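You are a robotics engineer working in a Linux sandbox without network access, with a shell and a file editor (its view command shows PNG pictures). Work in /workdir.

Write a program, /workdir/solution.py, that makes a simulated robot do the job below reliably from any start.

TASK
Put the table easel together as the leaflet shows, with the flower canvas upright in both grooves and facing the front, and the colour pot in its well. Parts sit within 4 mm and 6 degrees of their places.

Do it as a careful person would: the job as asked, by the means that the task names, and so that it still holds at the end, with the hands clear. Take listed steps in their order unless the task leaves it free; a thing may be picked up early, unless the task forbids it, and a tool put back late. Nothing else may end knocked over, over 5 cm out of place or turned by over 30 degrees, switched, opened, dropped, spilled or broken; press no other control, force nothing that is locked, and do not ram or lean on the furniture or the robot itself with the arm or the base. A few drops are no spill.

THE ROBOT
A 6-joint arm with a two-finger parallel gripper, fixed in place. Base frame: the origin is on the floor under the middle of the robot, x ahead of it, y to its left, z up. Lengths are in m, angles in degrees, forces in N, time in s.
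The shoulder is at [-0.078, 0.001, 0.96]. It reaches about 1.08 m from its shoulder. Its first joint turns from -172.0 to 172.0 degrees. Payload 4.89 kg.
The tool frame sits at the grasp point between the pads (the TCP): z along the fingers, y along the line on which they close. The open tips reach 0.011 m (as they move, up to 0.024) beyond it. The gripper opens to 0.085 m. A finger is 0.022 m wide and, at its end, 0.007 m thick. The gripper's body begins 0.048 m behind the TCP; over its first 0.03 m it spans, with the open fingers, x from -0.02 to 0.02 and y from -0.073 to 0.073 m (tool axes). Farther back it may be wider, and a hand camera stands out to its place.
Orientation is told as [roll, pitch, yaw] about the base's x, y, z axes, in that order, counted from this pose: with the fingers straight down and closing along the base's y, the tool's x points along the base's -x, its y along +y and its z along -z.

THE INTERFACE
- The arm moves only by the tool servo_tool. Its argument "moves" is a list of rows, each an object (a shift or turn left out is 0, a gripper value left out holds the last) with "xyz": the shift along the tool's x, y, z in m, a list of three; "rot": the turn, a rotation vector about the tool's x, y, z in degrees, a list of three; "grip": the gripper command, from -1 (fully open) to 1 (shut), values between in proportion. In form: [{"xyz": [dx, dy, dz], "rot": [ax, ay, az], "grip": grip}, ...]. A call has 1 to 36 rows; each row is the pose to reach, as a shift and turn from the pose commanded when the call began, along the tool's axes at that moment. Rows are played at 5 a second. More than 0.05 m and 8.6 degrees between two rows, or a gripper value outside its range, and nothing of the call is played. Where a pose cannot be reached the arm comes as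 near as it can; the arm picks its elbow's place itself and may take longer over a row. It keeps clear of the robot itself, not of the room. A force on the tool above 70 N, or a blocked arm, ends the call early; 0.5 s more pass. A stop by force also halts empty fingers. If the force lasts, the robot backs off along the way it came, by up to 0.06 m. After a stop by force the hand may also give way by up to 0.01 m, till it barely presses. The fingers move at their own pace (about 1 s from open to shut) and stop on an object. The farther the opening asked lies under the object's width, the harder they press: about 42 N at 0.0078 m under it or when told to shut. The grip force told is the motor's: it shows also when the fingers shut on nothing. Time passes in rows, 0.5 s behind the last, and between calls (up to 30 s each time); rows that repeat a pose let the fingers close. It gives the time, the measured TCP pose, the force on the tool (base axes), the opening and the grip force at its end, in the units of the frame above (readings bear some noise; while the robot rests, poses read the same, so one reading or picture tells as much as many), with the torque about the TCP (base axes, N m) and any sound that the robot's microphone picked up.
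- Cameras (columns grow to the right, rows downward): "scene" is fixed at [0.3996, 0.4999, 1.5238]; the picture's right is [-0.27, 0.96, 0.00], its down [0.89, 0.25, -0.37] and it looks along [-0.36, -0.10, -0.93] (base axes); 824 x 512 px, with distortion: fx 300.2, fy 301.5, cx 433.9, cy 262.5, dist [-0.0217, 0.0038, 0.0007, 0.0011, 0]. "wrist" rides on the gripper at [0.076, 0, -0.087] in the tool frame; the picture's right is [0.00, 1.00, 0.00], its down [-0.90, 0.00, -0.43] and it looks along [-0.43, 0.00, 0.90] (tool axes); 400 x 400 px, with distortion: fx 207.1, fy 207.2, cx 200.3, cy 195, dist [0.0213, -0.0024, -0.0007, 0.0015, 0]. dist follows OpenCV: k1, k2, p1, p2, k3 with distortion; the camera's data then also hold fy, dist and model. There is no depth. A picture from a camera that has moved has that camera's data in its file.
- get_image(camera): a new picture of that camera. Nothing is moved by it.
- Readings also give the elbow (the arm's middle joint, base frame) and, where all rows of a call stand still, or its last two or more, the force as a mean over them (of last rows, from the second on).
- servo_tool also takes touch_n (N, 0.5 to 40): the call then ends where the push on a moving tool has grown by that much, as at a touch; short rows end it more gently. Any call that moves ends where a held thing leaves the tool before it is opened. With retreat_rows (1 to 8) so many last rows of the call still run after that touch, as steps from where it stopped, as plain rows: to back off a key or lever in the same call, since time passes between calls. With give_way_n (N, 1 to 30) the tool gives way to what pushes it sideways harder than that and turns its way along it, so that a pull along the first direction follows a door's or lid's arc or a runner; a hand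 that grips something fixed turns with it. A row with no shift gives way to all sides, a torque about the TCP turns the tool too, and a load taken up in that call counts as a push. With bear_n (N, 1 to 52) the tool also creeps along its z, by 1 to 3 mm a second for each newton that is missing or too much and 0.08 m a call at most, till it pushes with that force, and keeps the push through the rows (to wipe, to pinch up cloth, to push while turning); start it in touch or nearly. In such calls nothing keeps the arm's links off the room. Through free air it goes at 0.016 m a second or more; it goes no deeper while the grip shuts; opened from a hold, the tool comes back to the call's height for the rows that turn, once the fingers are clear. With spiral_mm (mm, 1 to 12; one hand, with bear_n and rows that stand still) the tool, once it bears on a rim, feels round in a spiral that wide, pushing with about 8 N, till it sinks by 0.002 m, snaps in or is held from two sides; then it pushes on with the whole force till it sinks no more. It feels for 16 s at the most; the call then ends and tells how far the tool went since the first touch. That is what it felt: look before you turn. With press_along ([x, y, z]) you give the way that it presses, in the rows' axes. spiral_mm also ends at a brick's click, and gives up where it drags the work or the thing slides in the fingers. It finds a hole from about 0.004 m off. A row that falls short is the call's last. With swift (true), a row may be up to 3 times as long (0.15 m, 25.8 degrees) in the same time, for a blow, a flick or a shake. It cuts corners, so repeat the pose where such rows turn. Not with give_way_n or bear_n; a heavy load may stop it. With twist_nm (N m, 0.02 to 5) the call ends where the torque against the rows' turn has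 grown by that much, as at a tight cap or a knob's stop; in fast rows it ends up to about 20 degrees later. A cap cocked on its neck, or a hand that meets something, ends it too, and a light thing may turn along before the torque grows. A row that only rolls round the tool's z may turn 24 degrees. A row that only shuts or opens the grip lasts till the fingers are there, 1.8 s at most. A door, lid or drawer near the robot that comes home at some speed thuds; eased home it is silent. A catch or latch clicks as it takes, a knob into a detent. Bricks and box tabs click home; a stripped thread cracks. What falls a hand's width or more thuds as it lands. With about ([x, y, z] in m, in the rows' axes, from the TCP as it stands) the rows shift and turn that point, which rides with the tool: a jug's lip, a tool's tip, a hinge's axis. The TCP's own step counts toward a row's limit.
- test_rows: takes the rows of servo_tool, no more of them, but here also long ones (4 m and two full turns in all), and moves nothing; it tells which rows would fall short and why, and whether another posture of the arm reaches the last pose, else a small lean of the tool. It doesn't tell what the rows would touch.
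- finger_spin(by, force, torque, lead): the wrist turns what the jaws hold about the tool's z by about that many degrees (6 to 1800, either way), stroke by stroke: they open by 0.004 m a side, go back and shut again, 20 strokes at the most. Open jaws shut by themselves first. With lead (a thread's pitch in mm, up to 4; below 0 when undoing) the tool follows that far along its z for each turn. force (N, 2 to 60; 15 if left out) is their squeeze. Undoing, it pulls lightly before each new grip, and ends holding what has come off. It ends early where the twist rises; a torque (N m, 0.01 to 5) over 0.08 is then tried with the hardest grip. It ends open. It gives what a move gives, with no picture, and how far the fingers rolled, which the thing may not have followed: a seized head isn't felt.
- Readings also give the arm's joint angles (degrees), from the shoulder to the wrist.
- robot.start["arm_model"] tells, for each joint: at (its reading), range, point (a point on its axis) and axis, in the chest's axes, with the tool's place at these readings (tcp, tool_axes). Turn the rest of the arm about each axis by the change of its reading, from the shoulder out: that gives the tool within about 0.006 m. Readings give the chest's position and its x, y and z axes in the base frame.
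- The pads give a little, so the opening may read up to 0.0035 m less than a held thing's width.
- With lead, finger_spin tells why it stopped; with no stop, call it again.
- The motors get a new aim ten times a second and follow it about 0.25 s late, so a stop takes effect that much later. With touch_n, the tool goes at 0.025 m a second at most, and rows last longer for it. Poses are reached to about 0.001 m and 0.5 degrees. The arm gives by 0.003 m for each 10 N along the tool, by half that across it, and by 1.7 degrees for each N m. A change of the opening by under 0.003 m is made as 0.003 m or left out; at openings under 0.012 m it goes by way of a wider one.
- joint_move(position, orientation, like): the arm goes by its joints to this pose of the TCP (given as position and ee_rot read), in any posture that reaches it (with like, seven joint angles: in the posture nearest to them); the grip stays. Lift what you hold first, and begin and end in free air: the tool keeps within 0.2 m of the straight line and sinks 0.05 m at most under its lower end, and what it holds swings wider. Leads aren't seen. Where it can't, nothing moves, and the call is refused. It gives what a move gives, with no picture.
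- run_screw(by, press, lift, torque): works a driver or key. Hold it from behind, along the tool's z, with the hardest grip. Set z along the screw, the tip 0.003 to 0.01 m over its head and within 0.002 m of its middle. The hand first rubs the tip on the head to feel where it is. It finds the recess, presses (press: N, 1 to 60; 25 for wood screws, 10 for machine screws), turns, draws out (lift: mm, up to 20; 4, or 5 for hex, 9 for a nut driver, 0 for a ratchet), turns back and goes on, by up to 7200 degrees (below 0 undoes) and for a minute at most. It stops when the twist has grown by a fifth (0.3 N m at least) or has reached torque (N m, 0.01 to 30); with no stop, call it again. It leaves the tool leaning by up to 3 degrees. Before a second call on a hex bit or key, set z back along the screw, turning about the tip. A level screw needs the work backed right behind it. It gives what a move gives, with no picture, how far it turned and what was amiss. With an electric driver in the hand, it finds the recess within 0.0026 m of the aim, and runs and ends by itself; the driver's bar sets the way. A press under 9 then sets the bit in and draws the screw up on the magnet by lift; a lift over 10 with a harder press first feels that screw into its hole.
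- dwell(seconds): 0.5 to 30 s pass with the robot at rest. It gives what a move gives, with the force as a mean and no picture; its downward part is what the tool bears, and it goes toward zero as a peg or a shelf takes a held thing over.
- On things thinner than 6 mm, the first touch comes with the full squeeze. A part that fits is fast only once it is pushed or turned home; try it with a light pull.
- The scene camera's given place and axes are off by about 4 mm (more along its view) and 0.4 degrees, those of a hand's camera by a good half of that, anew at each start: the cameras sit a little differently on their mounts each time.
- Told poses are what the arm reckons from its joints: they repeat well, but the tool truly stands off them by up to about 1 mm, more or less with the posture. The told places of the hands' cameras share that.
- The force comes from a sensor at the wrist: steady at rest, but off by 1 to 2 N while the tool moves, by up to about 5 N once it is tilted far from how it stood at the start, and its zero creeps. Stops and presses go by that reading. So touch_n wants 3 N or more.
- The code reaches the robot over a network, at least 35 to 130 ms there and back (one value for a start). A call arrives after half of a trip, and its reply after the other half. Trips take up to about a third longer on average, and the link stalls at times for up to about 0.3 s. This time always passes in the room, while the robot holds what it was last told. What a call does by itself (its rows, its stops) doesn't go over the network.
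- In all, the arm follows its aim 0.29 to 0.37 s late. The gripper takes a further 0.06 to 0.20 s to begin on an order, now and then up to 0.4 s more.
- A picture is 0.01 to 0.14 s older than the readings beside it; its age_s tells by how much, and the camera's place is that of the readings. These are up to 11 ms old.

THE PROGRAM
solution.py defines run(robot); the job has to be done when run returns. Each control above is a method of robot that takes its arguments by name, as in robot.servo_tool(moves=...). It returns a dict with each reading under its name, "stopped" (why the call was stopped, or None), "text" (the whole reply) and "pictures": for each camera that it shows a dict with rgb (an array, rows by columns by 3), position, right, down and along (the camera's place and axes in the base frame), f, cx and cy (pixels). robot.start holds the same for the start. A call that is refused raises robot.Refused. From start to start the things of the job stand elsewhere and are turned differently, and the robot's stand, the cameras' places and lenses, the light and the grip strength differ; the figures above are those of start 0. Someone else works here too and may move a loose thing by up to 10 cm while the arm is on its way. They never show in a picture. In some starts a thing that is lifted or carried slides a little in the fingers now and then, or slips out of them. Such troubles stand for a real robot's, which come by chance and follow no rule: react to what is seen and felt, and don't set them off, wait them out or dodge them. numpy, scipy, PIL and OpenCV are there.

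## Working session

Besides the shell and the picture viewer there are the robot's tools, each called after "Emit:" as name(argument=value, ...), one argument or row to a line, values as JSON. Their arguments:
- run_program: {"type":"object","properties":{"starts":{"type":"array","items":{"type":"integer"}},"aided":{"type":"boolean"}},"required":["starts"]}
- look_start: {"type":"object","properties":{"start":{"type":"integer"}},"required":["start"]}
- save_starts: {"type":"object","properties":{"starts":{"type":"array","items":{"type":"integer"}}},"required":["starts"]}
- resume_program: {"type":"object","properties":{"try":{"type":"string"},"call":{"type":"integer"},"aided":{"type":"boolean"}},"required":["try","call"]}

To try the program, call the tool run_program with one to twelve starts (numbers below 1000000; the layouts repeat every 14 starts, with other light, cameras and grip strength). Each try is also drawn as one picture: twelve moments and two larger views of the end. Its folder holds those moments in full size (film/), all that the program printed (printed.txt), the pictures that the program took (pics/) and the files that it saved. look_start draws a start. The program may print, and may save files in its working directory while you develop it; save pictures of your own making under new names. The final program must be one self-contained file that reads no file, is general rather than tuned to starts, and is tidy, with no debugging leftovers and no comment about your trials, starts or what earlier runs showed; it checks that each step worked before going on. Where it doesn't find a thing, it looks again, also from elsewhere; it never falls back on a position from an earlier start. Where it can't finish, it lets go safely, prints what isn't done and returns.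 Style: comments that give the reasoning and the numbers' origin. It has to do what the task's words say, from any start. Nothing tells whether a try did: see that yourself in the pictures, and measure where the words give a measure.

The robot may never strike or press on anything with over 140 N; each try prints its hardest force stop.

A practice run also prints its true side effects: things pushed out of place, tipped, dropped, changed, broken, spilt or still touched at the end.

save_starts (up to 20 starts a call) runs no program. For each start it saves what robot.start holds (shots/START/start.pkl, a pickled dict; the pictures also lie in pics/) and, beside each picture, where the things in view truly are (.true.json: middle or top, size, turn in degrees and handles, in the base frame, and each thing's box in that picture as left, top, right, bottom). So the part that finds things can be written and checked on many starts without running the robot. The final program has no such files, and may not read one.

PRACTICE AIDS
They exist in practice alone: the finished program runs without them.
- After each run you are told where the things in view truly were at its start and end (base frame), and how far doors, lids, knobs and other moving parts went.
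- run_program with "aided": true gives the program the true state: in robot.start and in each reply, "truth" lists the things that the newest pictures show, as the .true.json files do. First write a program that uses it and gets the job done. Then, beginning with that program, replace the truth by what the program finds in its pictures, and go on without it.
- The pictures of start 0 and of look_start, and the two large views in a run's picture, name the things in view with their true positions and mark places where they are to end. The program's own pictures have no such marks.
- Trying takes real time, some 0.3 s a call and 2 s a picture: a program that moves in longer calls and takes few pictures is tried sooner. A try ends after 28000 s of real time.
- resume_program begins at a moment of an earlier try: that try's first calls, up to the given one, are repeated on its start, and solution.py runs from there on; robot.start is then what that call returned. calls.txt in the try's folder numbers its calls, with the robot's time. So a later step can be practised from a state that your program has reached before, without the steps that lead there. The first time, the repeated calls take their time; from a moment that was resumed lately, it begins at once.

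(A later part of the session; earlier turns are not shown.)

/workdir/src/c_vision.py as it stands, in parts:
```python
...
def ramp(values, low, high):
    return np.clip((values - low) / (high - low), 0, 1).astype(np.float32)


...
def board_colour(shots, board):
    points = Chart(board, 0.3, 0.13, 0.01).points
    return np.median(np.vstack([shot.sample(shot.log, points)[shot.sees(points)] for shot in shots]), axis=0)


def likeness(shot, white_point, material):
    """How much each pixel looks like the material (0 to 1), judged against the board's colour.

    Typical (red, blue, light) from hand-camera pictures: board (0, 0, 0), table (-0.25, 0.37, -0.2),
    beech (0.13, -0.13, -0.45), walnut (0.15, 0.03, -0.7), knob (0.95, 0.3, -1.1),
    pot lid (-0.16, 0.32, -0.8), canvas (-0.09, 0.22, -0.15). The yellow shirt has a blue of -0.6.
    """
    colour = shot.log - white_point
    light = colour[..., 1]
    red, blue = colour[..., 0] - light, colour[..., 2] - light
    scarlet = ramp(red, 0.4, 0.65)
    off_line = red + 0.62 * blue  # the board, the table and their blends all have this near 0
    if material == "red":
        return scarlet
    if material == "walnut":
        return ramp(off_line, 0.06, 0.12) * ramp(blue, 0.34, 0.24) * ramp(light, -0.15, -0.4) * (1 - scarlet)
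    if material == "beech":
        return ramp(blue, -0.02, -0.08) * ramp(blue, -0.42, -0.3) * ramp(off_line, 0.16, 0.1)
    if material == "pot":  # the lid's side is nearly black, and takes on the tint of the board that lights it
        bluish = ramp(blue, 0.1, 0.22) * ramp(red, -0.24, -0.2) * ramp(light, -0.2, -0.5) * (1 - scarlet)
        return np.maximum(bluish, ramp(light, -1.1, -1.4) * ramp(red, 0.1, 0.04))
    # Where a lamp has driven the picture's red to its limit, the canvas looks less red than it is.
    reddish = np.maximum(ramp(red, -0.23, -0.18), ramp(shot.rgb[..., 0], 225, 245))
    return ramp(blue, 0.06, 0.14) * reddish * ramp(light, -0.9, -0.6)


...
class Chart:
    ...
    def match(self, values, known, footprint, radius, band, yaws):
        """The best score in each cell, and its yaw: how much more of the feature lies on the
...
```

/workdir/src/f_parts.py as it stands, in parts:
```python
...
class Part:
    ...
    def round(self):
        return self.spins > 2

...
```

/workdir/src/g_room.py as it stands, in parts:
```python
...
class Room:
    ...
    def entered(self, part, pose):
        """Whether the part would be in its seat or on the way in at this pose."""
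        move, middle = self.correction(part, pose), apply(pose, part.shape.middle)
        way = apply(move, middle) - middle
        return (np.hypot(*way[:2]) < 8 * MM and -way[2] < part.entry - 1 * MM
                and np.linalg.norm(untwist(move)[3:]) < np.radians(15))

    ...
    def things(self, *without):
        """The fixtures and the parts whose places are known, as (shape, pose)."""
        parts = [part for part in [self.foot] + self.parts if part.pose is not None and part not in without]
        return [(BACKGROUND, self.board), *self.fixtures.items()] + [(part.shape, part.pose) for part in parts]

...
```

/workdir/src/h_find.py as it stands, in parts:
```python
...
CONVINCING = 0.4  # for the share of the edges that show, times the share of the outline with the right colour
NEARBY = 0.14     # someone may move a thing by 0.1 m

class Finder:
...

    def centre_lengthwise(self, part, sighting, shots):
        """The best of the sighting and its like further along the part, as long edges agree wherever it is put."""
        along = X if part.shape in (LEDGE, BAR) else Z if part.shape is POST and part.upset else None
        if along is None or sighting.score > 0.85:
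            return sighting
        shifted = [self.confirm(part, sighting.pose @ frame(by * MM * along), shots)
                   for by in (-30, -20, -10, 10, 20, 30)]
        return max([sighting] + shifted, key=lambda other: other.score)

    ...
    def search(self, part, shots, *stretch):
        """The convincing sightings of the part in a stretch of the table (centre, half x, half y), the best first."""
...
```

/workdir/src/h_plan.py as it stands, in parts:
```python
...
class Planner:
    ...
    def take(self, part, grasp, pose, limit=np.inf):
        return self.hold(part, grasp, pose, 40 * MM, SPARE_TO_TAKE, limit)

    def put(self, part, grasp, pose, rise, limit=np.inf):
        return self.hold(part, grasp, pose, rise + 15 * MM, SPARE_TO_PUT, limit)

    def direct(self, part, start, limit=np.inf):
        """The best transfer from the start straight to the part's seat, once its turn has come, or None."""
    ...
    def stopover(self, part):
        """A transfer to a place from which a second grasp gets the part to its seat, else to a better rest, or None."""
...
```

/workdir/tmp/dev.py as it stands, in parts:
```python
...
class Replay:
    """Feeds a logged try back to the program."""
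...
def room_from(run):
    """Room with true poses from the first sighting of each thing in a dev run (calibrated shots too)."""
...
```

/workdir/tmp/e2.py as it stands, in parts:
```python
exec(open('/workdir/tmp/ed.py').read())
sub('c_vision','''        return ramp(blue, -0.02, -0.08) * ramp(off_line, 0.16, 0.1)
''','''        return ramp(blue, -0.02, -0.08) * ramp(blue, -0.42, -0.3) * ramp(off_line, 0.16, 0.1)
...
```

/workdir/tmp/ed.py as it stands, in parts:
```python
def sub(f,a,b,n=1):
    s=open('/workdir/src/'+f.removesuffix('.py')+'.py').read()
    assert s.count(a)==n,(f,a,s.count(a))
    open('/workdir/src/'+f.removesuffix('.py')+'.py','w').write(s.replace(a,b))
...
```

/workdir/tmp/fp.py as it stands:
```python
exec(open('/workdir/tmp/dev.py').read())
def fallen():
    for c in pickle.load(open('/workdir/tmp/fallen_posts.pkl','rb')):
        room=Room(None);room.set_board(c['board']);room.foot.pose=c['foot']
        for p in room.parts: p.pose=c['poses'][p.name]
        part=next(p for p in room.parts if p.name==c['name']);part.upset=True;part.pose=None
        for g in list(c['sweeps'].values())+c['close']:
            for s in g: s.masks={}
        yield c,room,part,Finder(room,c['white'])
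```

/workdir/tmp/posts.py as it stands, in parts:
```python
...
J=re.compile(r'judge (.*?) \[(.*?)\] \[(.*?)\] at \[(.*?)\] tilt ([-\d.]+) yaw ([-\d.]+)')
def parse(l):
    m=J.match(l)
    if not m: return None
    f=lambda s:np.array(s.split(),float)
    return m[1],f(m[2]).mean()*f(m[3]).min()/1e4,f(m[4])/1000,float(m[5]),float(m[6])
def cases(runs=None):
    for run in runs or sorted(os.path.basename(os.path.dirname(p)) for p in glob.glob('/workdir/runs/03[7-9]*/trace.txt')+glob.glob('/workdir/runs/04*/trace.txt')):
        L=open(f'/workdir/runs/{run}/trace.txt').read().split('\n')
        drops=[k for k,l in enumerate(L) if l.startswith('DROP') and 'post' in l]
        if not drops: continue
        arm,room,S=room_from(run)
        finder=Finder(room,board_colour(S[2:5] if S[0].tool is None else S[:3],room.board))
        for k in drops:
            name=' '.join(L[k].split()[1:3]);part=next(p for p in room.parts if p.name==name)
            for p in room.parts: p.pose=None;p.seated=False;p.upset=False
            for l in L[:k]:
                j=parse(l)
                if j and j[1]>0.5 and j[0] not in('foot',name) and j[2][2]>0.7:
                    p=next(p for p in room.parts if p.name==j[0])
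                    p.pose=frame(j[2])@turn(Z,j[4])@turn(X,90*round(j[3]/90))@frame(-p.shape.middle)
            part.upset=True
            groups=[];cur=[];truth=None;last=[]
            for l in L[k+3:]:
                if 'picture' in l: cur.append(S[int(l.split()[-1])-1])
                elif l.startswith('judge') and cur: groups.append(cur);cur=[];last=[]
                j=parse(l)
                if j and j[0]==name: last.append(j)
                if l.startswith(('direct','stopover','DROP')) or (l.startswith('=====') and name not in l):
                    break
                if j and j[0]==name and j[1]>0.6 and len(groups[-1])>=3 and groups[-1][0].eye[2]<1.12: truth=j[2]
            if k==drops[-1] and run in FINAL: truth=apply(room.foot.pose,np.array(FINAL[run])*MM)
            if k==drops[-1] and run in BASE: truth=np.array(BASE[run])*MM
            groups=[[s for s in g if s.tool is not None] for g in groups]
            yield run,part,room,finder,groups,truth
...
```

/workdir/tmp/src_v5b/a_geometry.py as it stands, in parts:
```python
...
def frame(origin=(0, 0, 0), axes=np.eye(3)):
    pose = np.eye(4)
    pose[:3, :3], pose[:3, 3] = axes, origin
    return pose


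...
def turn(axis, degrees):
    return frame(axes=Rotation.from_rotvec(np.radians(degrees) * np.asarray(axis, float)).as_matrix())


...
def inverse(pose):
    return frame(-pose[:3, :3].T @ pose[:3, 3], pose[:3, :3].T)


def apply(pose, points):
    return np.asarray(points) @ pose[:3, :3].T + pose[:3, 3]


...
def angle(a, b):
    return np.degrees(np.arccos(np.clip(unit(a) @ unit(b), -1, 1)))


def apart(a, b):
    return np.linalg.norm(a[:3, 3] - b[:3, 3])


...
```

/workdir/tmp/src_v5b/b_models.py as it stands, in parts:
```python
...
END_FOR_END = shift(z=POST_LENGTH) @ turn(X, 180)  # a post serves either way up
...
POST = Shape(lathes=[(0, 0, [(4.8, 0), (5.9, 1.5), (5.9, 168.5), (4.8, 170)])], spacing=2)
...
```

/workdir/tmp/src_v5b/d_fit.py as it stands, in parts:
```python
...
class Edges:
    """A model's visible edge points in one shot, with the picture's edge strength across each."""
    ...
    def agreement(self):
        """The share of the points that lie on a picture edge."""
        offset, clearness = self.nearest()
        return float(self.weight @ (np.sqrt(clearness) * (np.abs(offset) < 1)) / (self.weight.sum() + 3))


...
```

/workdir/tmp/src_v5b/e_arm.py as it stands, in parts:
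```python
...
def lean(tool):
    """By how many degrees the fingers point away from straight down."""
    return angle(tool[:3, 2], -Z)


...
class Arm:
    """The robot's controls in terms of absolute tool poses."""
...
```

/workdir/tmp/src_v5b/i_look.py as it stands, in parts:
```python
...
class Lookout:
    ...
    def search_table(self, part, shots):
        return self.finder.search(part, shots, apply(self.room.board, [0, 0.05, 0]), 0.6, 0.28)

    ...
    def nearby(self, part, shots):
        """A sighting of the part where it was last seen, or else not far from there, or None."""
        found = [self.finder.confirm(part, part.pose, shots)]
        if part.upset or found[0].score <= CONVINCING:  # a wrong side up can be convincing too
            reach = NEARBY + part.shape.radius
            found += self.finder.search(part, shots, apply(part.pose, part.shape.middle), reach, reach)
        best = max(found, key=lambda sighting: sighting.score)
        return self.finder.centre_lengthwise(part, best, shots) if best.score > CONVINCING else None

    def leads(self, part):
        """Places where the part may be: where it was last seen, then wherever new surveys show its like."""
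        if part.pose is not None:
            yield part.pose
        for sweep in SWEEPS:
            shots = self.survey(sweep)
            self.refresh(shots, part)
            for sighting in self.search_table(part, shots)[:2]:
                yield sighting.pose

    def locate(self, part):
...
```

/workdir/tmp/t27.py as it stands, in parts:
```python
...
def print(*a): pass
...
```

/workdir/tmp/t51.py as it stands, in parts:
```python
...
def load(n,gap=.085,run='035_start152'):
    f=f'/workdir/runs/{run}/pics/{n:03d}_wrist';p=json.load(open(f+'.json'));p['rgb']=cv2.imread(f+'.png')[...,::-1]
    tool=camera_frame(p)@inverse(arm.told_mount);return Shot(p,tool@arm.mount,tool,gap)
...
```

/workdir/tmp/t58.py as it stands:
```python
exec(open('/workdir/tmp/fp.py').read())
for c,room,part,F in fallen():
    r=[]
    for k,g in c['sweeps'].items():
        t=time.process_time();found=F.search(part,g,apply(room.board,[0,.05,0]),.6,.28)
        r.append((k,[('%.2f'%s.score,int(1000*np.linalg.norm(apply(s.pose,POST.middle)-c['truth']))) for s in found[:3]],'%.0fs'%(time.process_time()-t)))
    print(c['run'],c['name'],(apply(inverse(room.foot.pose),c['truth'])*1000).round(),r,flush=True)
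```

```bash
cd /workdir && cp -r src tmp/src_v6a && python3 - <<'E'
exec(open('/workdir/tmp/ed.py').read())
sub('c_vision','''        return ramp(blue, -0.02, -0.08) * ramp(blue, -0.42, -0.3) * ramp(off_line, 0.16, 0.1)
''','''        # On the table it takes on a blue tint but stays red; under a lamp its red is clipped but it stays yellow.
        tan = np.maximum(ramp(red + 0.25 * blue, 0.02, 0.055), ramp(blue, -0.04, -0.1))
        return tan * ramp(blue, -0.42, -0.3) * ramp(off_line, 0.16, 0.1)
''')
E
cat tmp/ed.py; grep -n "tan" src/c_vision.py; timeout 560 python3 tmp/t58.py
```

```text
def sub(f,a,b,n=1):
    s=open('/workdir/src/'+f.removesuffix('.py')+'.py').read()
    assert s.count(a)==n,(f,a,s.count(a))
    open('/workdir/src/'+f.removesuffix('.py')+'.py','w').write(s.replace(a,b))
def span(f,a,b,new):
    s=open('/workdir/src/'+f.removesuffix('.py')+'.py').read();i=s.index(a);j=s.index(b,i) if b else len(s)
    open('/workdir/src/'+f.removesuffix('.py')+'.py','w').write(s[:i]+new+s[j:])
87:        tan = np.maximum(ramp(red + 0.25 * blue, 0.02, 0.055), ramp(blue, -0.04, -0.1))
88:        return tan * ramp(blue, -0.42, -0.3) * ramp(off_line, 0.16, 0.1)
101:    twice, clearness = 2 * np.arctan2(right, -down), np.pad(ramp(np.hypot(down, right), 0.015, 0.06)[5:-5, 5:-5], 5)
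135:            around = ~inside & (ndimage.distance_transform_edt(~inside) * self.cell <= band)
153:    score, yaw = chart.match(values, count > 0, lambda points: BOARD.distance(points - 4 * MM * Z) < 0,
156:    # The board is laid out for whoever stands in front of it.
037_start301 right post [46. 47. 21.] [(0, [('0.82', 0), ('0.82', 0), ('0.82', 0)], '18s')]
037_start302 right post [149.  26.  26.] [(0, [('0.83', 1), ('0.83', 1), ('0.83', 1)], '13s'), (1, [('0.76', 2), ('0.73', 3), ('0.72', 2)], '15s')]
037_start304 right post [ 51. -12. 112.] [(0, [('0.83', 1), ('0.83', 1), ('0.83', 1)], '13s'), (1, [('0.85', 1), ('0.85', 1), ('0.84', 1)], '13s'), (2, [('0.88', 0), ('0.87', 0), ('0.87', 0)], '11s')]
037_start305 right post [50. 55. 20.] [(0, [('0.74', 8), ('0.73', 7), ('0.73', 7)], '16s')]
037_start305 left post [-124.  149.   -2.] [(0, [('0.57', 2), ('0.55', 2), ('0.55', 2)], '14s'), (1, [('0.67', 1), ('0.67', 1), ('0.66', 1)], '17s'), (2, [], '10s')]
037_start306 left post [-73. 116.  -2.] [(0, [('0.85', 1), ('0.85', 1), ('0.85', 1)], '17s'), (1, [('0.93', 0), ('0.93', 0), ('0.93', 0)], '16s')]
037_start307 left post [-104.  -65.   28.] [(0, [('0.64', 1), ('0.62', 1), ('0.60', 1)], '15s'), (1, [('0.72', 3), ('0.72', 2), ('0.72', 2)], '14s'), (2, [('0.76', 2), ('0.74', 2), ('0.74', 2)], '17s')]
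038_start301 right post [ 39. 149.  -2.] [(0, [('0.77', 2), ('0.77', 1), ('0.77', 1)], '16s'), (1, [('0.82', 1), ('0.82', 1), ('0.81', 1)], '17s'), (2, [], '10s')]
038_start304 left post [-52.  20. 120.] [(0, [('0.84', 9), ('0.84', 9), ('0.84', 9)], '14s'), (1, [('0.42', 373), ('0.42', 373)], '11s'), (2, [], '10s')]
038_start306 left post [-79. 113.   3.] [(0, [('0.81', 1), ('0.81', 1), ('0.81', 1)], '16s'), (1, [('0.89', 1), ('0.89', 1), ('0.89', 1)], '17s'), (2, [('0.88', 0), ('0.88', 0), ('0.86', 0)], '17s')]
038_start307 left post [-122. -127.    6.] [(0, [('0.68', 0), ('0.68', 0), ('0.67', 0)], '15s'), (1, [('0.90', 0), ('0.90', 0), ('0.88', 0)], '15s'), (2, [('0.89', 0), ('0.89', 0), ('0.89', 0)], '18s')]
```

```bash
cd /workdir && cat > tmp/t62.py <<'E'
exec(open('/workdir/tmp/fp.py').read())
T=pickle.load(open('/workdir/tmp/fallen_true.pkl','rb'))
for c,room,part,F in fallen():
    room.arm=Arm(Replay(c['run']));P=Planner(room);p=T[c['run'],c['name']]
    if p[2,2]<-.5: p=p@END_FOR_END
    part.pose=p
    for o in room.parts:
        if o is not part and o.pose is not None and o.shape is POST and room.entered(o,o.pose): o.seated=True
    t=time.process_time()
    d=P.direct(part,p);s=None if d else P.stopover(part)
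    ends=apply(inverse(room.board)@p,[[0,0,0],[0,0,.17]])*1000
    print(c['run'],c['name'],ends.round().tolist(),'entered',room.entered(part,p),'direct',d and (round(d.cost,1),round(lean(d.take.tool)),round(lean(d.put.tool))),'via',s and (round(s.cost,1),round(lean(s.take.tool))),'%.0fs'%(time.process_time()-t),flush=True)
E
timeout 570 python3 tmp/t62.py
```

```text
037_start301 right post [[-38.0, 101.0, 5.0], [129.0, 113.0, 36.0]] entered False direct None via (np.float64(4.5), 11) 4s
037_start302 right post [[220.0, 128.0, 5.0], [78.0, 44.0, 48.0]] entered False direct None via (np.float64(6.0), 1) 2s
037_start304 right post [[73.0, 60.0, 31.0], [27.0, 34.0, 192.0]] entered False direct (np.float64(0.5), 18, 0) via None 0s
037_start305 right post [[-26.0, 124.0, 5.0], [140.0, 104.0, 38.0]] entered False direct None via (np.float64(3.2), 8) 3s
037_start305 left post [[-39.0, 206.0, 7.0], [-209.0, 208.0, -1.0]] entered False direct None via None 2s
037_start306 left post [[11.0, 166.0, -2.0], [-158.0, 186.0, -2.0]] entered False direct None via None 2s
037_start307 left post [[-187.0, 12.0, 27.0], [-20.0, -21.0, 29.0]] entered False direct (np.float64(7.3), 46, 45) via None 0s
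038_start301 right post [[123.0, 210.0, -2.0], [-47.0, 209.0, -0.0]] entered False direct None via None 1s
038_start304 left post [[-72.0, 60.0, 36.0], [-34.0, 99.0, 197.0]] entered False direct (np.float64(0.5), 4, 15) via None 0s
038_start306 left post [[-155.0, 211.0, -1.0], [-3.0, 136.0, 8.0]] entered False direct None via None 2s
038_start307 left post [[-206.0, -48.0, 6.0], [-40.0, -87.0, 6.0]] entered False direct None via (np.float64(2.5), 2) 2s
```

```bash
cd /workdir && for f in $(grep -l "left the tool" runs/*/trace.txt); do awk -v f=$f '/=====/{p=$0} /left the tool/{print f, p, $1,$3,$4,$5,$6,$7,$8,$9}' $f; done | cut -c1-170; grep -H "left the tool\|slipped\|not come up" runs/03[45]*/printed.txt | cut -c1-200; ls runs | wc -l
```

```text
runs/016_start65/trace.txt ===== mount knob -1 #234 t=495.0 n=28 p=[0.4198, 0.5674, 0.8636] r=[-1.3, 7.4,
runs/016_start65/trace.txt ===== mount knob -1 !! again: stopped in row 20: the held
runs/017_start64/trace.txt ===== mount ledge 0 #88 t=168.7 n=30 p=[0.3682, 0.3832, 0.9037] r=[-0.2, 0.2,
runs/017_start64/trace.txt ===== mount ledge 0 !! again: stopped in row 4: the held
runs/017_start74/trace.txt ===== mount ledge 0 #88 t=163.3 n=16 p=[0.3448, 0.4263, 0.9239] r=[0.1, -0.1,
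runs/017_start74/trace.txt ===== mount ledge 0 !! again: stopped in row 5: the held
runs/017_start75/trace.txt ===== mount ledge 0 #88 t=167.6 n=36 p=[0.2097, 0.4046, 0.9166] r=[0.1, 0.2,
runs/017_start75/trace.txt ===== mount ledge 0 !! again: stopped in row 5: the held
runs/017_start75/trace.txt ===== mount ledge 0 #112 t=207.8 n=7 {'touch_n': 10} p=[0.2019, 0.4244, 0.7987]
runs/018_start74/trace.txt ===== mount ledge 0 #88 t=168.3 n=16 p=[0.4052, 0.4817, 0.9578] r=[0.0, 1.0,
runs/018_start74/trace.txt ===== mount ledge 0 !! again: stopped in row 10: the held
runs/018_start75/trace.txt ===== mount post -1 #62 t=119.3 n=10 p=[0.3731, 0.5455, 0.9611] r=[0.4, -0.3,
runs/018_start75/trace.txt ===== mount post -1 !! again: stopped in row 10: the held
runs/019_start12/trace.txt ===== mount ledge 0 #188 t=395.2 n=14 {'touch_n': 10} p=[0.5401, 0.4959, 0.8079]
runs/021_start5/trace.txt ===== mount ledge 0 #86 t=179.3 n=7 {'touch_n': 10} p=[0.2168, 0.39, 0.7895]
runs/022_start13/trace.txt ===== mount ledge 0 #236 t=649.9 n=7 {'touch_n': 10} p=[0.3591, 0.4634, 0.7853]
runs/022_start13/trace.txt ===== mount ledge 0 #275 t=780.5 n=21 p=[0.4665, 0.5326, 0.9575] r=[5.0, -3.5,
runs/022_start13/trace.txt ===== mount ledge 0 !! stopped in row 13: the held thing
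runs/022_start13/trace.txt ===== mount canvas 0 #339 t=974.1 n=28 p=[0.6698, 0.3906, 1.0434] r=[-0.2, 0.0,
runs/022_start13/trace.txt ===== mount canvas 0 !! stopped in row 16: the held thing
runs/022_start4/trace.txt ===== mount right knob 1 #234 t=570.4 n=10 p=[0.5293, 0.5809, 0.9959] r=[0.1, -0.3,
runs/022_start4/trace.txt ===== mount right knob 1 !! stopped in row 3: the held thing
runs/024_start111/trace.txt ===== mount ledge 0 #92 t=206.7 n=36 {'touch_n': 3.5} p=[0.5796, 0.4456, 0.8392]
runs/028_start113/trace.txt ===== mount right knob 1 #181 t=401.8 n=16 p=[0.3114, 0.6116, 0.8897] r=[0.0, -15.2,
runs/028_start113/trace.txt ===== mount right knob 1 !! stopped in row 4: the held thing
runs/028_start230/trace.txt ===== mount left knob -1 #198 t=440.2 n=28 p=[0.3138, 0.526, 0.9489] r=[-33.9, 15.8,
runs/028_start230/trace.txt ===== mount left knob -1 !! stopped in row 20: the held thing
runs/028_start247/trace.txt ===== mount clamp bar 0 #160 t=354.9 n=20 p=[0.7953, 0.4467, 0.9851] r=[0.2, 0.1,
runs/028_start247/trace.txt ===== mount clamp bar 0 !! stopped in row 8: the held thing
runs/029_start113/trace.txt ===== mount ledge 0 #92 t=198.7 n=36 {'touch_n': 3.5} p=[0.4949, 0.4745, 0.8849]
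runs/029_start230/trace.txt ===== mount ledge 0 #86 t=180.0 n=7 {'touch_n': 10} p=[0.2622, 0.3704, 0.7896]
runs/029_start230/trace.txt ===== mount ledge 0 #88 t=184.1 n=7 {'touch_n': 10} p=[0.262, 0.3703, 0.8018]
runs/030_start20/trace.txt ===== mount colour pot 0 #337 t=865.7 n=22 {'touch_n': 10} p=[0.4961, 0.6716, 0.8483]
runs/030_start20/trace.txt ===== mount colour pot 0 #378 t=998.4 n=24 {'touch_n': 10} p=[0.4958, 0.6785, 0.8493]
runs/032_start120/trace.txt ===== mount ledge 0 #88 t=195.4 n=30 p=[0.3733, 0.3687, 0.9231] r=[0.1, -0.1,
runs/032_start120/trace.txt ===== mount ledge 0 !! stopped in row 5: the held thing
runs/032_start124/trace.txt ===== mount clamp bar 0 #139 t=300.8 n=22 p=[0.7823, 0.469, 0.9303] r=[0.1, 0.0,
runs/032_start124/trace.txt ===== mount clamp bar 0 !! stopped in row 5: the held thing
runs/033_start130/trace.txt ===== mount clamp bar 0 #154 t=331.9 n=21 p=[0.7973, 0.4466, 0.9043] r=[0.0, -0.1,
runs/033_start130/trace.txt ===== mount clamp bar 0 !! stopped in row 4: the held thing
runs/033_start134/trace.txt ===== mount colour pot 0 #253 t=593.2 n=7 {'touch_n': 10} p=[0.5269, 0.4047, 0.8189]
runs/033_start134/trace.txt ===== mount colour pot 0 #256 t=596.3 n=12 p=[0.5057, 0.4111, 0.8426] r=[0.0, -0.1,
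runs/033_start134/trace.txt ===== mount colour pot 0 !! stopped in row 3: the held thing
runs/033_start139/trace.txt ===== mount ledge 0 #88 t=179.0 n=31 p=[0.3597, 0.4638, 0.9091] r=[0.1, 0.0,
runs/033_start139/trace.txt ===== mount ledge 0 !! stopped in row 5: the held thing
runs/038_start307/trace.txt ===== mount clamp bar 0 #349 t=989.7 n=36 {'touch_n': 10} p=[0.8643, 0.2705, 0.8589]
runs/035_start152/printed.txt:Trouble: stopped in row 7: the held thing left the tool; the commanded pose is now the measured one.
runs/035_start153/printed.txt:Trouble: the ledge did not come up.
runs/035_start160/printed.txt:Trouble: stopped in row 5: the held thing left the tool; the commanded pose is now the measured one.
154
```

```bash
cd /workdir && python3 - <<'E'
exec(open('/workdir/tmp/ed.py').read())
sub('h_find','''    def centre_lengthwise(self''','''    def truest(self, part, sightings, shots):
        """The best sighting. A side with few edges agrees more easily, so near equals go by the edges they explain."""
        def evidence(sighting):
            sights = [Edges(shot, part.shape, sighting.pose, self.room.things(part), 1.5) for shot in shots]
            return sum((sight.agreement() - 0.5) * sight.weight.sum() for sight in sights)

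        least = max(CONVINCING, 0.85 * max(sighting.score for sighting in sightings))
        return max((sighting for sighting in sightings if sighting.score > least), key=evidence, default=None)

    def centre_lengthwise(self''')
sub('i_look','''        best = max(found, key=lambda sighting: sighting.score)
        return self.finder.centre_lengthwise(part, best, shots) if best.score > CONVINCING else None
''','''        best = self.finder.truest(part, found, shots)
        return best and self.finder.centre_lengthwise(part, best, shots)
''')
E
cat > tmp/t63.py <<'E'
exec(open('/workdir/tmp/posts.py').read().split("if __name__")[0])
# groups of four close shots of an upset part; old choice against new
out=[]
for f in sorted(glob.glob('/workdir/runs/*/trace.txt')):
    run=f.split('/')[-2]
    if int(run[:3])<21: continue
    L=open(f).read().split('\n');cur=[];groups=[]
    for k,l in enumerate(L):
        if 'picture' in l and l.startswith('   #'): cur.append(int(l.split()[-1])-1)
        elif l.startswith('judge'):
            j=parse(l)
            if len(cur)==4 and j and 'post' not in j[0] and j[0]!='foot' and len(J.match(l)[2].split())==4:
                js=[]
                for m in L[k:]:
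                    if not m.startswith('judge'): break
                    x=parse(m)
                    if x and x[0]==j[0]: js.append(x)
                b=max(js,key=lambda x:x[1])
                if b[1]>.5 and len(js)>10: groups.append((k,cur,j[0],b))
            cur=[]
    seen=[]
    for k,g,name,b in groups:
        if any(n==name and np.linalg.norm(p-b[2])<.008 for n,p in seen): continue
        seen.append((name,b[2]));out.append((run,k,g,name,b));print(run,g,name,'%.2f'%b[1],(b[2]*1000).round(),b[3])
pickle.dump(out,open('/workdir/tmp/upset_groups.pkl','wb'))
E
python3 tmp/t63.py | tee /dev/stderr | wc -l
```

```text
71021_start11 [41, 42, 43, 44] ledge 0.83 [371. 481. 758.] 1.6
021_start11 [55, 56, 57, 58] ledge 0.73 [556. 482. 782.] 47.2
021_start12 [41, 42, 43, 44] ledge 0.82 [438. 499. 772.] 11.5
021_start12 [67, 68, 69, 70] ledge 0.79 [496. 572. 795.] 0.7
021_start12 [100, 101, 102, 103] clamp bar 0.92 [782. 465. 760.] 0.8
021_start12 [130, 131, 132, 133] clamp bar 0.86 [499. 590. 893.] 0.5
021_start5 [39, 40, 41, 42] ledge 0.77 [211. 402. 758.] 0.4
021_start5 [53, 54, 55, 56] ledge 0.69 [438. 461. 758.] 179.9
021_start5 [76, 77, 78, 79] ledge 0.75 [260. 403. 758.] 179.0
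021_start5 [125, 126, 127, 128] clamp bar 0.52 [509. 510. 799.] 65.6
021_start5 [137, 138, 139, 140] clamp bar 0.59 [519. 509. 798.] 88.9
021_start7 [41, 42, 43, 44] ledge 0.82 [469. 484. 778.] 33.3
021_start7 [71, 72, 73, 74] ledge 0.78 [496. 521. 794.] 0.5
021_start7 [99, 100, 101, 102] clamp bar 0.85 [636. 458. 762.] 3.2
021_start7 [120, 121, 122, 123] clamp bar 0.76 [619. 432. 758.] 179.0
022_start13 [105, 106, 107, 108] ledge 0.78 [365. 614. 776.] 11.1
022_start13 [122, 123, 124, 125] ledge 0.78 [433. 561. 776.] 13.4
022_start13 [148, 149, 150, 151] canvas 0.56 [634. 803. 778.] 173.4
022_start13 [152, 153, 154, 155] canvas 0.84 [417. 874. 868.] 0.7
022_start13 [156, 157, 158, 159] canvas 0.59 [641. 810. 778.] 6.5
022_start13 [177, 178, 179, 180] canvas 0.54 [863. 561. 783.] 168.5
022_start13 [181, 182, 183, 184] canvas 0.51 [740. 545. 783.] 0.4
022_start13 [185, 186, 187, 188] canvas 0.56 [882. 580. 783.] 167.8
022_start13 [201, 202, 203, 204] canvas 0.52 [901. 758. 867.] 1.3
022_start13 [208, 209, 210, 211] canvas 0.61 [863. 554. 778.] 176.2
022_start13 [212, 213, 214, 215] canvas 0.54 [867. 336. 860.] 88.4
022_start13 [216, 217, 218, 219] canvas 0.56 [870. 561. 778.] 3.9
022_start13 [228, 229, 230, 231] canvas 0.61 [834. 536. 785.] 0.8
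022_start13 [232, 233, 234, 235] canvas 0.52 [678. 590. 784.] 0.1
022_start13 [252, 253, 254, 255] canvas 0.53 [905. 610. 787.] 1.9
022_start13 [256, 257, 258, 259] canvas 0.56 [750. 800. 890.] 52.2
022_start13 [271, 272, 273, 274] canvas 0.52 [845. 542. 780.] 176.7
022_start13 [277, 278, 279, 280] canvas 0.58 [840. 548. 788.] 176.4
022_start13 [300, 301, 302, 303] canvas 0.54 [603. 682. 784.] 0.6
022_start13 [304, 305, 306, 307] canvas 0.57 [617. 786. 778.] 6.8
022_start13 [308, 309, 310, 311] canvas 0.52 [623. 784. 784.] 0.2
022_start13 [320, 321, 322, 323] canvas 0.51 [610. 674. 785.] 0.7
022_start4 [104, 105, 106, 107] right knob 0.87 [617. 596. 932.] 0.8
022_start4 [120, 121, 122, 123] left knob 0.80 [166. 640. 754.] 179.9
022_start4 [147, 148, 149, 150] left knob 0.86 [330. 585. 762.] 0.1
022_start4 [174, 175, 176, 177] colour pot 0.79 [544. 556. 809.] 1.6
023_start100 [82, 83, 84, 85] clamp bar 0.90 [623. 497. 759.] 0.1
023_start104 [39, 40, 41, 42] ledge 0.81 [263. 372. 759.] 0.1
023_start106 [35, 36, 37, 38] ledge 0.85 [372. 368. 759.] 0.4
024_start107 [70, 71, 72, 73] canvas 0.89 [595. 596. 852.] 1.8
024_start107 [106, 107, 108, 109] canvas 0.57 [523. 385. 869.] 1.3
024_start107 [133, 134, 135, 136] canvas 0.56 [524. 378. 795.] 7.4
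024_start107 [178, 179, 180, 181] canvas 0.51 [447. 458. 859.] 2.9
024_start107 [186, 187, 188, 189] canvas 0.61 [1299.  427.  809.] 73.8
024_start110 [74, 75, 76, 77] left knob 0.88 [244. 487. 761.] 0.1
028_start113 [72, 73, 74, 75] right knob 0.72 [345. 628. 752.] 87.6
028_start230 [75, 76, 77, 78] left knob 0.83 [354. 540. 761.] 90.0
028_start236 [52, 53, 54, 55] clamp bar 0.90 [732. 501. 759.] 1.1
028_start247 [63, 64, 65, 66] clamp bar 0.84 [797. 435. 759.] 0.1
029_start113 [38, 39, 40, 41] ledge 0.77 [495. 471. 794.] 0.7
029_start230 [37, 38, 39, 40] ledge 0.83 [264. 384. 759.] 0.6
030_start20 [119, 120, 121, 122] colour pot 0.66 [496. 683. 755.] 89.8
030_start20 [140, 141, 142, 143] colour pot 0.69 [444. 432. 764.] 89.0
030_start23 [113, 114, 115, 116] colour pot 0.85 [595. 447. 769.] 0.7
031_start20 [68, 69, 70, 71] left knob 0.86 [246. 396. 760.] 88.8
031_start20 [158, 159, 160, 161] colour pot 0.52 [365. 422. 930.] 129.9
031_start23 [75, 76, 77, 78] left knob 0.84 [398. 529. 761.] 90.0
032_start120 [38, 39, 40, 41] ledge 0.86 [374. 369. 759.] 0.7
032_start124 [56, 57, 58, 59] clamp bar 0.91 [782. 467. 759.] 0.2
033_start129 [76, 77, 78, 79] left knob 0.86 [283. 608. 762.] 0.6
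033_start130 [61, 62, 63, 64] clamp bar 0.81 [790. 437. 760.] 1.4
033_start134 [93, 94, 95, 96] colour pot 0.78 [527. 404. 768.] 0.8
033_start139 [38, 39, 40, 41] ledge 0.80 [359. 464. 758.] 0.1
037_start300 [141, 142, 143, 144] left knob 0.83 [245. 397. 764.] 178.7
038_start307 [148, 149, 150, 151] clamp bar 0.87 [926. 219. 749.] 4.5
038_start307 [188, 189, 190, 191] clamp bar 0.81 [595. 463. 899.] 179.0
```

```bash
cd /workdir && cat > tmp/t64.py <<'E'
exec(open('/workdir/tmp/posts.py').read().split("if __name__")[0])
G=[g for g in pickle.load(open('/workdir/tmp/upset_groups.pkl','rb')) if g[3]!='canvas']
half=int(sys.argv[1]);runs=sorted({g[0] for g in G})[half::2]
for run in runs:
    try: arm,room,S=room_from(run)
    except Exception as e: print(run,'skip',repr(e));continue
    L=open(f'/workdir/runs/{run}/trace.txt').read().split('\n')
    F=Finder(room,board_colour([s for s in S[:5] if s.tool is not None][:3],room.board))
    for _,k,g,name,b in [g for g in G if g[0]==run]:
        part=next(p for p in room.parts if p.name==name)
        for p in room.parts: p.pose=None;p.upset=False
        for l in L[:k]:
            j=parse(l)
            if j and j[1]>0.6 and j[0] not in('foot',name) and j[2][2]>0.7:
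                p=next(p for p in room.parts if p.name==j[0]);p.pose=frame(j[2])@turn(Z,j[4])@turn(X,90*round(j[3]/90))@frame(-p.shape.middle)
        part.upset=True;shots=[S[i] for i in g];reach=NEARBY+part.shape.radius
        found=F.search(part,shots,b[2],reach,reach)
        if not found: print(run,name,'none');continue
        old=found[0];new=F.truest(part,found,shots)
        tr=[t for s in shots for t in s.truth or [] if t['name'].split()[-1]==name.split()[-1]];tr=min(tr,key=lambda t:np.linalg.norm(b[2]-t['centre'])) if tr else None
        d=lambda s:'%.2f tilt %.0f at %s'%(s.score,angle(s.pose[:3,2],Z),(apply(s.pose,part.shape.middle)*1000).round(1))
        diff=angle(old.pose[:3,2],new.pose[:3,2])>5 or apart(old.pose@frame(part.shape.middle),new.pose@frame(part.shape.middle))>.0015
        print(run,g[0],name,d(old),'=> '+d(new) if diff else 'same',tr and ('true',tr['tilt'],tr['centre']),flush=True)
E
(OMP_NUM_THREADS=1 timeout 560 python3 tmp/t64.py 0 > tmp/o0.txt 2>&1 &) ; OMP_NUM_THREADS=1 timeout 560 python3 tmp/t64.py 1 > tmp/o1.txt 2>&1; sleep 5; cat tmp/o0.txt tmp/o1.txt
```

```text
021_start11 41 ledge 0.80 tilt 1 at [370.7 481.4 759.1] same ('true', 0, [0.37, 0.48, 0.759])
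021_start11 55 ledge 0.67 tilt 47 at [555.7 482.4 783.6] same ('true', 47, [0.555, 0.481, 0.784])
021_start5 39 ledge 0.75 tilt 0 at [211.1 401.6 758. ] same ('true', 0, [0.211, 0.402, 0.759])
021_start5 53 ledge 0.72 tilt 180 at [438.1 461.3 758. ] same ('true', 180, [0.438, 0.461, 0.759])
021_start5 76 ledge 0.77 tilt 180 at [259.7 402.8 757.8] same ('true', 180, [0.26, 0.403, 0.759])
021_start5 125 clamp bar 0.64 tilt 156 at [546.2 501.3 790.1] same ('true', 157, [0.546, 0.501, 0.791])
021_start5 137 clamp bar 0.70 tilt 154 at [547.9 506.  790.5] same ('true', 154, [0.548, 0.506, 0.791])
022_start13 105 ledge 0.73 tilt 11 at [364.7 614.2 775.7] same ('true', 11, [0.365, 0.614, 0.776])
022_start13 122 ledge 0.74 tilt 13 at [433.  561.  775.8] same ('true', 13, [0.433, 0.561, 0.777])
023_start100 82 clamp bar 0.90 tilt 0 at [622.9 496.6 759. ] same None
023_start106 35 ledge 0.84 tilt 0 at [372.1 368.  759.3] same None
028_start113 72 right knob 0.67 tilt 90 at [345.  628.3 751.5] same None
028_start236 52 clamp bar 0.90 tilt 0 at [732.3 500.6 759. ] same None
029_start113 38 ledge 0.70 tilt 1 at [495.2 471.2 793.7] same None
030_start20 119 colour pot 0.79 tilt 90 at [495.9 683.1 755.3] same ('true', 90, [0.495, 0.684, 0.756])
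030_start20 140 colour pot 0.68 tilt 90 at [443.7 431.9 763.9] same ('true', 90, [0.443, 0.433, 0.765])
031_start20 68 left knob 0.86 tilt 90 at [246.3 396.3 760.2] same ('true', 89, [0.245, 0.396, 0.761])
031_start20 158 colour pot 0.52 tilt 90 at [396.  395.  764.1] same ('true', 90, [0.396, 0.396, 0.765])
032_start120 38 ledge 0.84 tilt 0 at [373.5 369.5 759. ] same None
033_start129 76 left knob 0.85 tilt 0 at [283.2 608.4 762. ] same None
033_start134 93 colour pot 0.76 tilt 0 at [527.  404.  768.3] same None
037_start300 141 left knob 0.82 tilt 180 at [245.5 396.9 763.8] same None
021_start12 41 ledge 0.77 tilt 11 at [438.5 498.8 772.8] same ('true', 11, [0.439, 0.499, 0.772])
021_start12 67 ledge 0.74 tilt 1 at [496.1 571.6 795.4] same ('true', 0, [0.496, 0.571, 0.795])
021_start12 100 clamp bar 0.92 tilt 0 at [782.1 465.3 759.5] same ('true', 0, [0.782, 0.465, 0.759])
021_start12 130 clamp bar 0.79 tilt 1 at [498.9 590.  893.2] same ('true', 0, [0.499, 0.59, 0.893])
021_start7 41 ledge 0.76 tilt 33 at [468.6 484.  777.9] same ('true', 33, [0.469, 0.484, 0.778])
021_start7 71 ledge 0.73 tilt 1 at [495.6 521.4 794.3] same ('true', 0, [0.496, 0.521, 0.795])
021_start7 99 clamp bar 0.80 tilt 3 at [636.1 458.5 762. ] same ('true', 3, [0.636, 0.459, 0.762])
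021_start7 120 clamp bar 0.76 tilt 180 at [619.  431.5 758.6] same ('true', 180, [0.619, 0.432, 0.759])
022_start4 104 right knob 0.82 tilt 1 at [616.5 595.7 932.2] same ('true', 1, [0.617, 0.596, 0.934])
022_start4 120 left knob 0.79 tilt 180 at [165.8 640.5 754. ] same None
022_start4 147 left knob 0.85 tilt 0 at [330.4 585.  761.6] same ('true', 0, [0.331, 0.585, 0.763])
022_start4 174 colour pot 0.74 tilt 2 at [543.5 556.  809.3] same ('true', 0, [0.545, 0.556, 0.81])
023_start104 39 ledge 0.81 tilt 0 at [263.3 372.2 759.3] same None
024_start110 74 left knob 0.88 tilt 0 at [244.2 486.9 761.7] same None
028_start230 75 left knob 0.84 tilt 90 at [353.5 540.2 761.4] same None
028_start247 63 clamp bar 0.86 tilt 0 at [797.4 435.4 759.1] same None
029_start230 37 ledge 0.83 tilt 0 at [263.6 384.5 760. ] same None
030_start23 113 colour pot 0.83 tilt 0 at [595.2 446.8 769.1] same ('true', 0, [0.595, 0.447, 0.769])
031_start23 75 left knob 0.85 tilt 90 at [398.3 529.4 760.8] same ('true', 90, [0.399, 0.53, 0.761])
032_start124 56 clamp bar 0.92 tilt 0 at [782.  467.1 759.3] same None
033_start130 61 clamp bar 0.79 tilt 0 at [790.1 436.6 759.7] same None
033_start139 38 ledge 0.80 tilt 0 at [359.4 463.8 758.4] same None
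038_start307 148 clamp bar 0.81 tilt 4 at [925.4 219.1 753.6] => 0.76 tilt 180 at [925.1 218.9 749.5] None
038_start307 188 clamp bar 0.76 tilt 179 at [595.1 462.7 898.7] same None
```

```bash
cd /workdir && awk '/===== mount left knob/{f=1} f' runs/037_start300/trace.txt | grep -v "servo\|judge foot\|misfit" | awk '/^judge left knob/{print; next} /^judge/{next} {print}' | cut -c1-170 | head -60
```

```text
===== mount left knob -1
   #294 picture 114
   #296 picture 115
judge left knob [55.  58.8] [94.1 90.4] at [145.9 468.1 752.3] tilt 90.0 yaw -178.6
direct 9.920557402464313 44.9863405638653 45.078170337488615
   #299 picture 116
judge left knob [57.7] [98.9] at [145.8 468.2 752.2] tilt 90.0 yaw -176.3
judge left knob [55.  59.  58.8] [94.1 90.4 99. ] at [145.9 468.2 752.1] tilt 90.0 yaw 178.8
   #302 picture 117
judge left knob [52.6] [98.6] at [145.7 468.9 752. ] tilt 90.4 yaw 5.3
   #304 picture 118
truth at [146.  467.7 752.2] tilt 89.8 yaw 59.9
judge left knob [57.2] [95.7] at [-2.2  0.1 21. ] tilt 134.9 yaw 180.0
truth2 at [146.  467.8 752.1] tilt 90.0 yaw 76.6
   #306 picture 119
truth at [146.1 467.6 777.6] tilt 89.9 yaw 70.3
hold  0.05 px still 1.01 [ 0.4  0.2  1.8 -0.   2.3  0. ]
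   #308 picture 120
truth at [423.3 547.4 957. ] tilt 0.3 yaw -0.2
hold  0.06 px still 1.14 [-2.9 -0.3  0.7  0.3  3.7  0.1]
poke [0. 0. 0.] height 16.485724632003706
   #312 picture 121
truth at [422.8 548.3 949. ] tilt 0.2 yaw -0.2
hold  0.05 px still 1.15 [-3.8  0.   0.7  0.6  1.5  0.4]
poke [-1.6  0.   0. ] height 16.357033219782657
   #315 picture 122
truth at [422.  547.8 949.1] tilt 0.3 yaw -0.2
hold  0.06 px still 1.14 [-3.8  0.   0.7  0.6  1.5  0.4]
poke [1.6 0.  0. ] height 16.45703321978276
   #318 picture 123
truth at [425.8 548.1 948.7] tilt 0.3 yaw -0.2
hold  0.05 px still 1.14 [-3.1 -0.2  0.6  0.7  0.   0.3]
poke [-0.8 -1.4  0. ] height 16.628900316945973
   #321 picture 124
truth at [423.  546.7 949.5] tilt 0.3 yaw -0.2
hold  0.06 px still 1.12 [-3.8  0.   0.7  0.6  1.5  0.4]
poke [-0.8  1.4  0. ] height 16.42890031694599
   #324 picture 125
truth at [423.4 549.  949. ] tilt 0.2 yaw -0.2
hold  0.06 px still 1.13 [-2.6 -0.   0.7  0.7  3.1  0.6]
poke [ 0.8 -1.4  0. ] height 16.328900316945894
   #327 picture 126
truth at [424.3 546.1 949.2] tilt 0.3 yaw -0.2
hold  0.05 px still 1.13 [-2.6 -0.   0.7  0.7  3.3  0.6]
poke [0.8 1.4 0. ] height 16.528900316945982
   #330 picture 127
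truth at [424.6 549.  948.9] tilt 0.3 yaw -0.2
hold  0.06 px still 1.13 [-3.6 -0.2  0.7  0.7 -0.   0.3]
poke [-2.4 -1.4  0. ] height 16.42890031694599
   #333 picture 128
truth at [421.3 546.4 948.5] tilt 0.3 yaw -0.2
hold  0.06 px still 1.13 [-3.8  0.   0.7  0.6  1.5  0.4]
poke [-2.4  1.4  0. ] height 16.528900316945982
   #336 picture 129
truth at [421.5 548.5 949. ] tilt 0.2 yaw -0.1
hold  0.06 px still 1.12 [-3.8  0.   0.7  0.6  1.5  0.4]
poke [ 2.4 -1.4  0. ] height 16.285641464978905
   #339 picture 130
truth at [426.9 546.  948.9] tilt 0.2 yaw -0.2
hold  0.07 px still 1.11 [-2.6 -0.   0.7  0.7  3.3  0.6]
```

```bash
cd /workdir && python3 - <<'E'
exec(open('/workdir/tmp/ed.py').read())
sub('i_look','''        if part.upset or found[0].score <= CONVINCING:  # a wrong side up can be convincing too
''','''        if part.upset or found[0].score < SURE:
''')
sub('h_find','''NEARBY = 0.14 ''','''SURE = 0.7        # a lying knob taken end for end still scores up to 0.6
NEARBY = 0.14 ''')
sub('i_look','''            for sighting in self.search_table(part, shots)[:2]:
                yield sighting.pose
''','''            poses = [sighting.pose for sighting in self.search_table(part, shots)]
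            yield from poses[:1] + [pose for pose in poses if apart(pose, poses[0]) > NEARBY][:1]
''')
E
cat > tmp/t65.py <<'E'
exec(open('/workdir/tmp/posts.py').read().split("if __name__")[0])
# every two-shot close look at a knob or pot: score as run, and what a fresh search makes of it
half=int(sys.argv[1])
for f in sorted(glob.glob('/workdir/runs/0[23]*/trace.txt'))[half::2]:
    run=f.split('/')[-2]
    if int(run[:3])<23: continue
    L=open(f).read().split('\n');cur=[];G=[]
    for k,l in enumerate(L):
        if 'picture' in l and l.startswith('   #'): cur.append(int(l.split()[-1])-1)
        elif l.startswith('judge'):
            j=parse(l)
            if len(cur)==2 and j and j[0]!='foot' and any('===== mount '+j[0] in m for m in L[k-6:k]): G.append((k,cur,j))
            cur=[]
        elif l.startswith('====='): cur=[]
    low=[g for g in G if .4<g[2][1]<.7]
    print(run,' '.join('%s%d'%(g[2][0].split()[-1][:2],g[2][1]*100) for g in G),flush=True)
    if not low: continue
    arm,room,S=room_from(run);F=Finder(room,board_colour([s for s in S[:5] if s.tool is not None][:3],room.board))
    for k,g,b in low:
        name=b[0];part=next(p for p in room.parts if p.name==name)
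        for p in room.parts: p.pose=None
        for l in L[:k]:
            j=parse(l)
            if j and j[1]>0.5 and j[0] not in('foot',name) and j[2][2]>0.7:
                p=next(p for p in room.parts if p.name==j[0]);p.pose=frame(j[2])@turn(Z,j[4])@turn(X,90*round(j[3]/90))@frame(-p.shape.middle)
        shots=[S[i] for i in g];reach=NEARBY+part.shape.radius;t=time.process_time()
        found=F.search(part,shots,b[2],reach,reach)
        print('     ',name,'%.2f'%b[1],'tilt',b[3],[('%.2f'%s.score,round(np.linalg.norm(apply(s.pose,part.shape.middle)-b[2])*1000,1),round(angle(s.pose[:3,2],Z))) for s in found[:4]],'%.1fs'%(time.process_time()-t),flush=True)
E
(OMP_NUM_THREADS=1 timeout 560 python3 tmp/t65.py 0 > tmp/o0.txt 2>&1 &) ; OMP_NUM_THREADS=1 timeout 560 python3 tmp/t65.py 1 > tmp/o1.txt 2>&1; sleep 8; cat tmp/o0.txt tmp/o1.txt | sed 's/np.float64//g; s/_start/_/' | cut -c1-150
```

```text
023_100 po93 po89 le83 ca82 ba71 kn89 kn87 po81
023_102 po88 po86 le76 ca80 ba82 kn91 kn85 po77
023_104 po90 po89 le81 ca81 ba87 kn87 kn81 po80
023_106 po92 po90 le80
024_107 po86 po82 le77 ca80 ba89
024_109 po91 po89 le79 ca84 ba90 kn87 kn92 po78
024_111 po93 po92 le74
024_113 po90 po87 le76 ca85 ba86 kn85 kn0 kn87 po78
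024_115 po81 po65 le81 ca83 ba90 kn88 kn87 po76
      left post 0.66 tilt 0.1 [('0.86', (0.1), 0)] 0.2s
028_113 po90 po88 le74 ca82 ba87 ba0 kn82
028_219 po89 po91 le80 le34 ca81 ba92 kn88 kn91 po78
028_229 po86 po81 le83 ca84 ba90 kn89 kn82 kn0 po73
028_232 po93 po89 le78 ca82 ba92 kn93 kn89 po80
028_240 po65 po93 le83 ca91 ba91 kn81 kn90 po79
      right post 0.66 tilt 0.1 [('0.58', (0.1), 0)] 0.1s
028_255 po88 po83 le80 ca85 ba90 kn89 kn88 po80
029_230 po88 po80 le78 ca84 ba90 kn86 kn74 po80
030_20 po88 po85 le74 ca79 ba92 kn89 kn79 po82
031_20 po90 po85 le72 ca79 ba91 kn89 kn75 po81
032_116 po91 po87 le79 ca83 ba85 kn94 kn90 po79
032_118 po90 po83 le82 ca72 ba89 kn88 kn74 po79
032_120 po89 po84 le80 ca81 ba91 kn92 kn90 po77
032_122 po89 po85 le80 ca88 ba92 kn90 kn91 po81
032_124 po88 po82 le76 ca81 ba87 kn88 kn0 kn79 po74
032_126 po88 po78 le76 ca87 ba87 kn89 kn90 po67
      colour pot 0.67 tilt 0.1 [('0.73', (0.1), 0)] 0.5s
033_128 po87 po81 le78 ca89 ba94 kn91 kn67 po80
      left knob 0.68 tilt 90.0 [('0.85', (1.4), 90), ('0.73', (0.2), 90), ('0.65', (3.4), 0)] 0.3s
033_130 po85 po76 le73 ca81 ba77 kn86 kn0 kn86 po73
033_132 po91 po88 le66 ca82 ba92 kn90 kn80 po82
023_101 po90 po87 le80 ca86 ba90 kn93 kn90 po79
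023_103 po89 po82 le78 ca82 ba89 kn91 kn89 po81
023_105 po92 po86 le76 ca84 ba89 ba0 kn91 kn93 po81
024_106 po92 po92 le81 ca85 ba95 kn93 kn89 po81
024_108 po88 po85 le77 ca73 ba88 kn90 kn85 po72
024_110 po91 po82 le80 ca86 ba88 kn83 kn91 po77
024_112 po87 po84 le78 ca82 ba90 kn86 kn89 po78
024_114 po90 po84 le80 ca91 ba87 kn89 kn85 po76
028_111 po94 po91 le74 ca80 ba93 kn93 kn93 po81
028_212 po82 po84 le82 ca81 ba96 kn79 kn89 po76
028_225 po88 po84 le74 ca82 ba87 kn89 kn87 po74
028_230 po87 po82 le80 ca84 ba90 kn85 kn77
028_236 po92 po86 le80 ca80 ba87 kn84 kn87 po75
028_247 po90 po83 le73 ca76 ba85 kn89 kn86 kn0 kn80 kn81 kn83 kn82
029_113 po90 po85 le74 ca85 ba89 kn79 kn85 po83
029_247 po89 po84 le75 ca77 ba85 kn89 kn87 po75
030_23 po89 po88 le79 ca83 ba91 ba0 kn90 kn90 po84
031_23 po89 po89 le80 ca83 ba91 kn92 kn88 po81
032_117 po92 po87 le81 ca84 ba92 kn90 kn91 po80
032_119 po89 po81 le74 ca80 ba89 kn86 kn88 po76
032_121 po86 po81 le69 ca77 ba84 kn88 kn82 po72 po0
      ledge 0.70 tilt 0.1 [('0.69', (0.2), 0)] 1.2s
032_123 po93 po86 le80 ca82 ba84 kn88 kn88 po78
032_125 po90 po87 le76 ca85 ba95 kn90 kn88 po78
032_127 po93 po90 le77 ca83 ba91 kn89 kn89 po81
033_129 po88 po87 le79 ca87 ba90 kn90 kn90 po77
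033_131 po86 po68 le77 ca84 ba87 kn91 kn93 po77
      left post 0.68 tilt 0.1 [('0.85', (0.1), 0)] 0.2s
033_133 po87 po77 le81 ca86 ba89 kn89 kn90 po82
033_135 po83 po70 le78 ca78 ba80 kn83 kn77 po75
033_137 po84 po79 le75 ca86 ba80 kn85 kn85 po75
033_139 po89 po89 le75 ca85 ba95 kn92 kn86 po81
037_300 po84 po85 le79 ca83 ba89 kn84 kn51 po78
      left knob 0.51 tilt 90.0 [('0.74', (0.8), 90), ('0.56', (0.2), 90)] 0.3s
037_302 po89 po82 le80 ca79 ba88 kn90 kn86 po74
037_304 po90
037_306 po89 po87
038_301 po89
038_306 po89 po89
```

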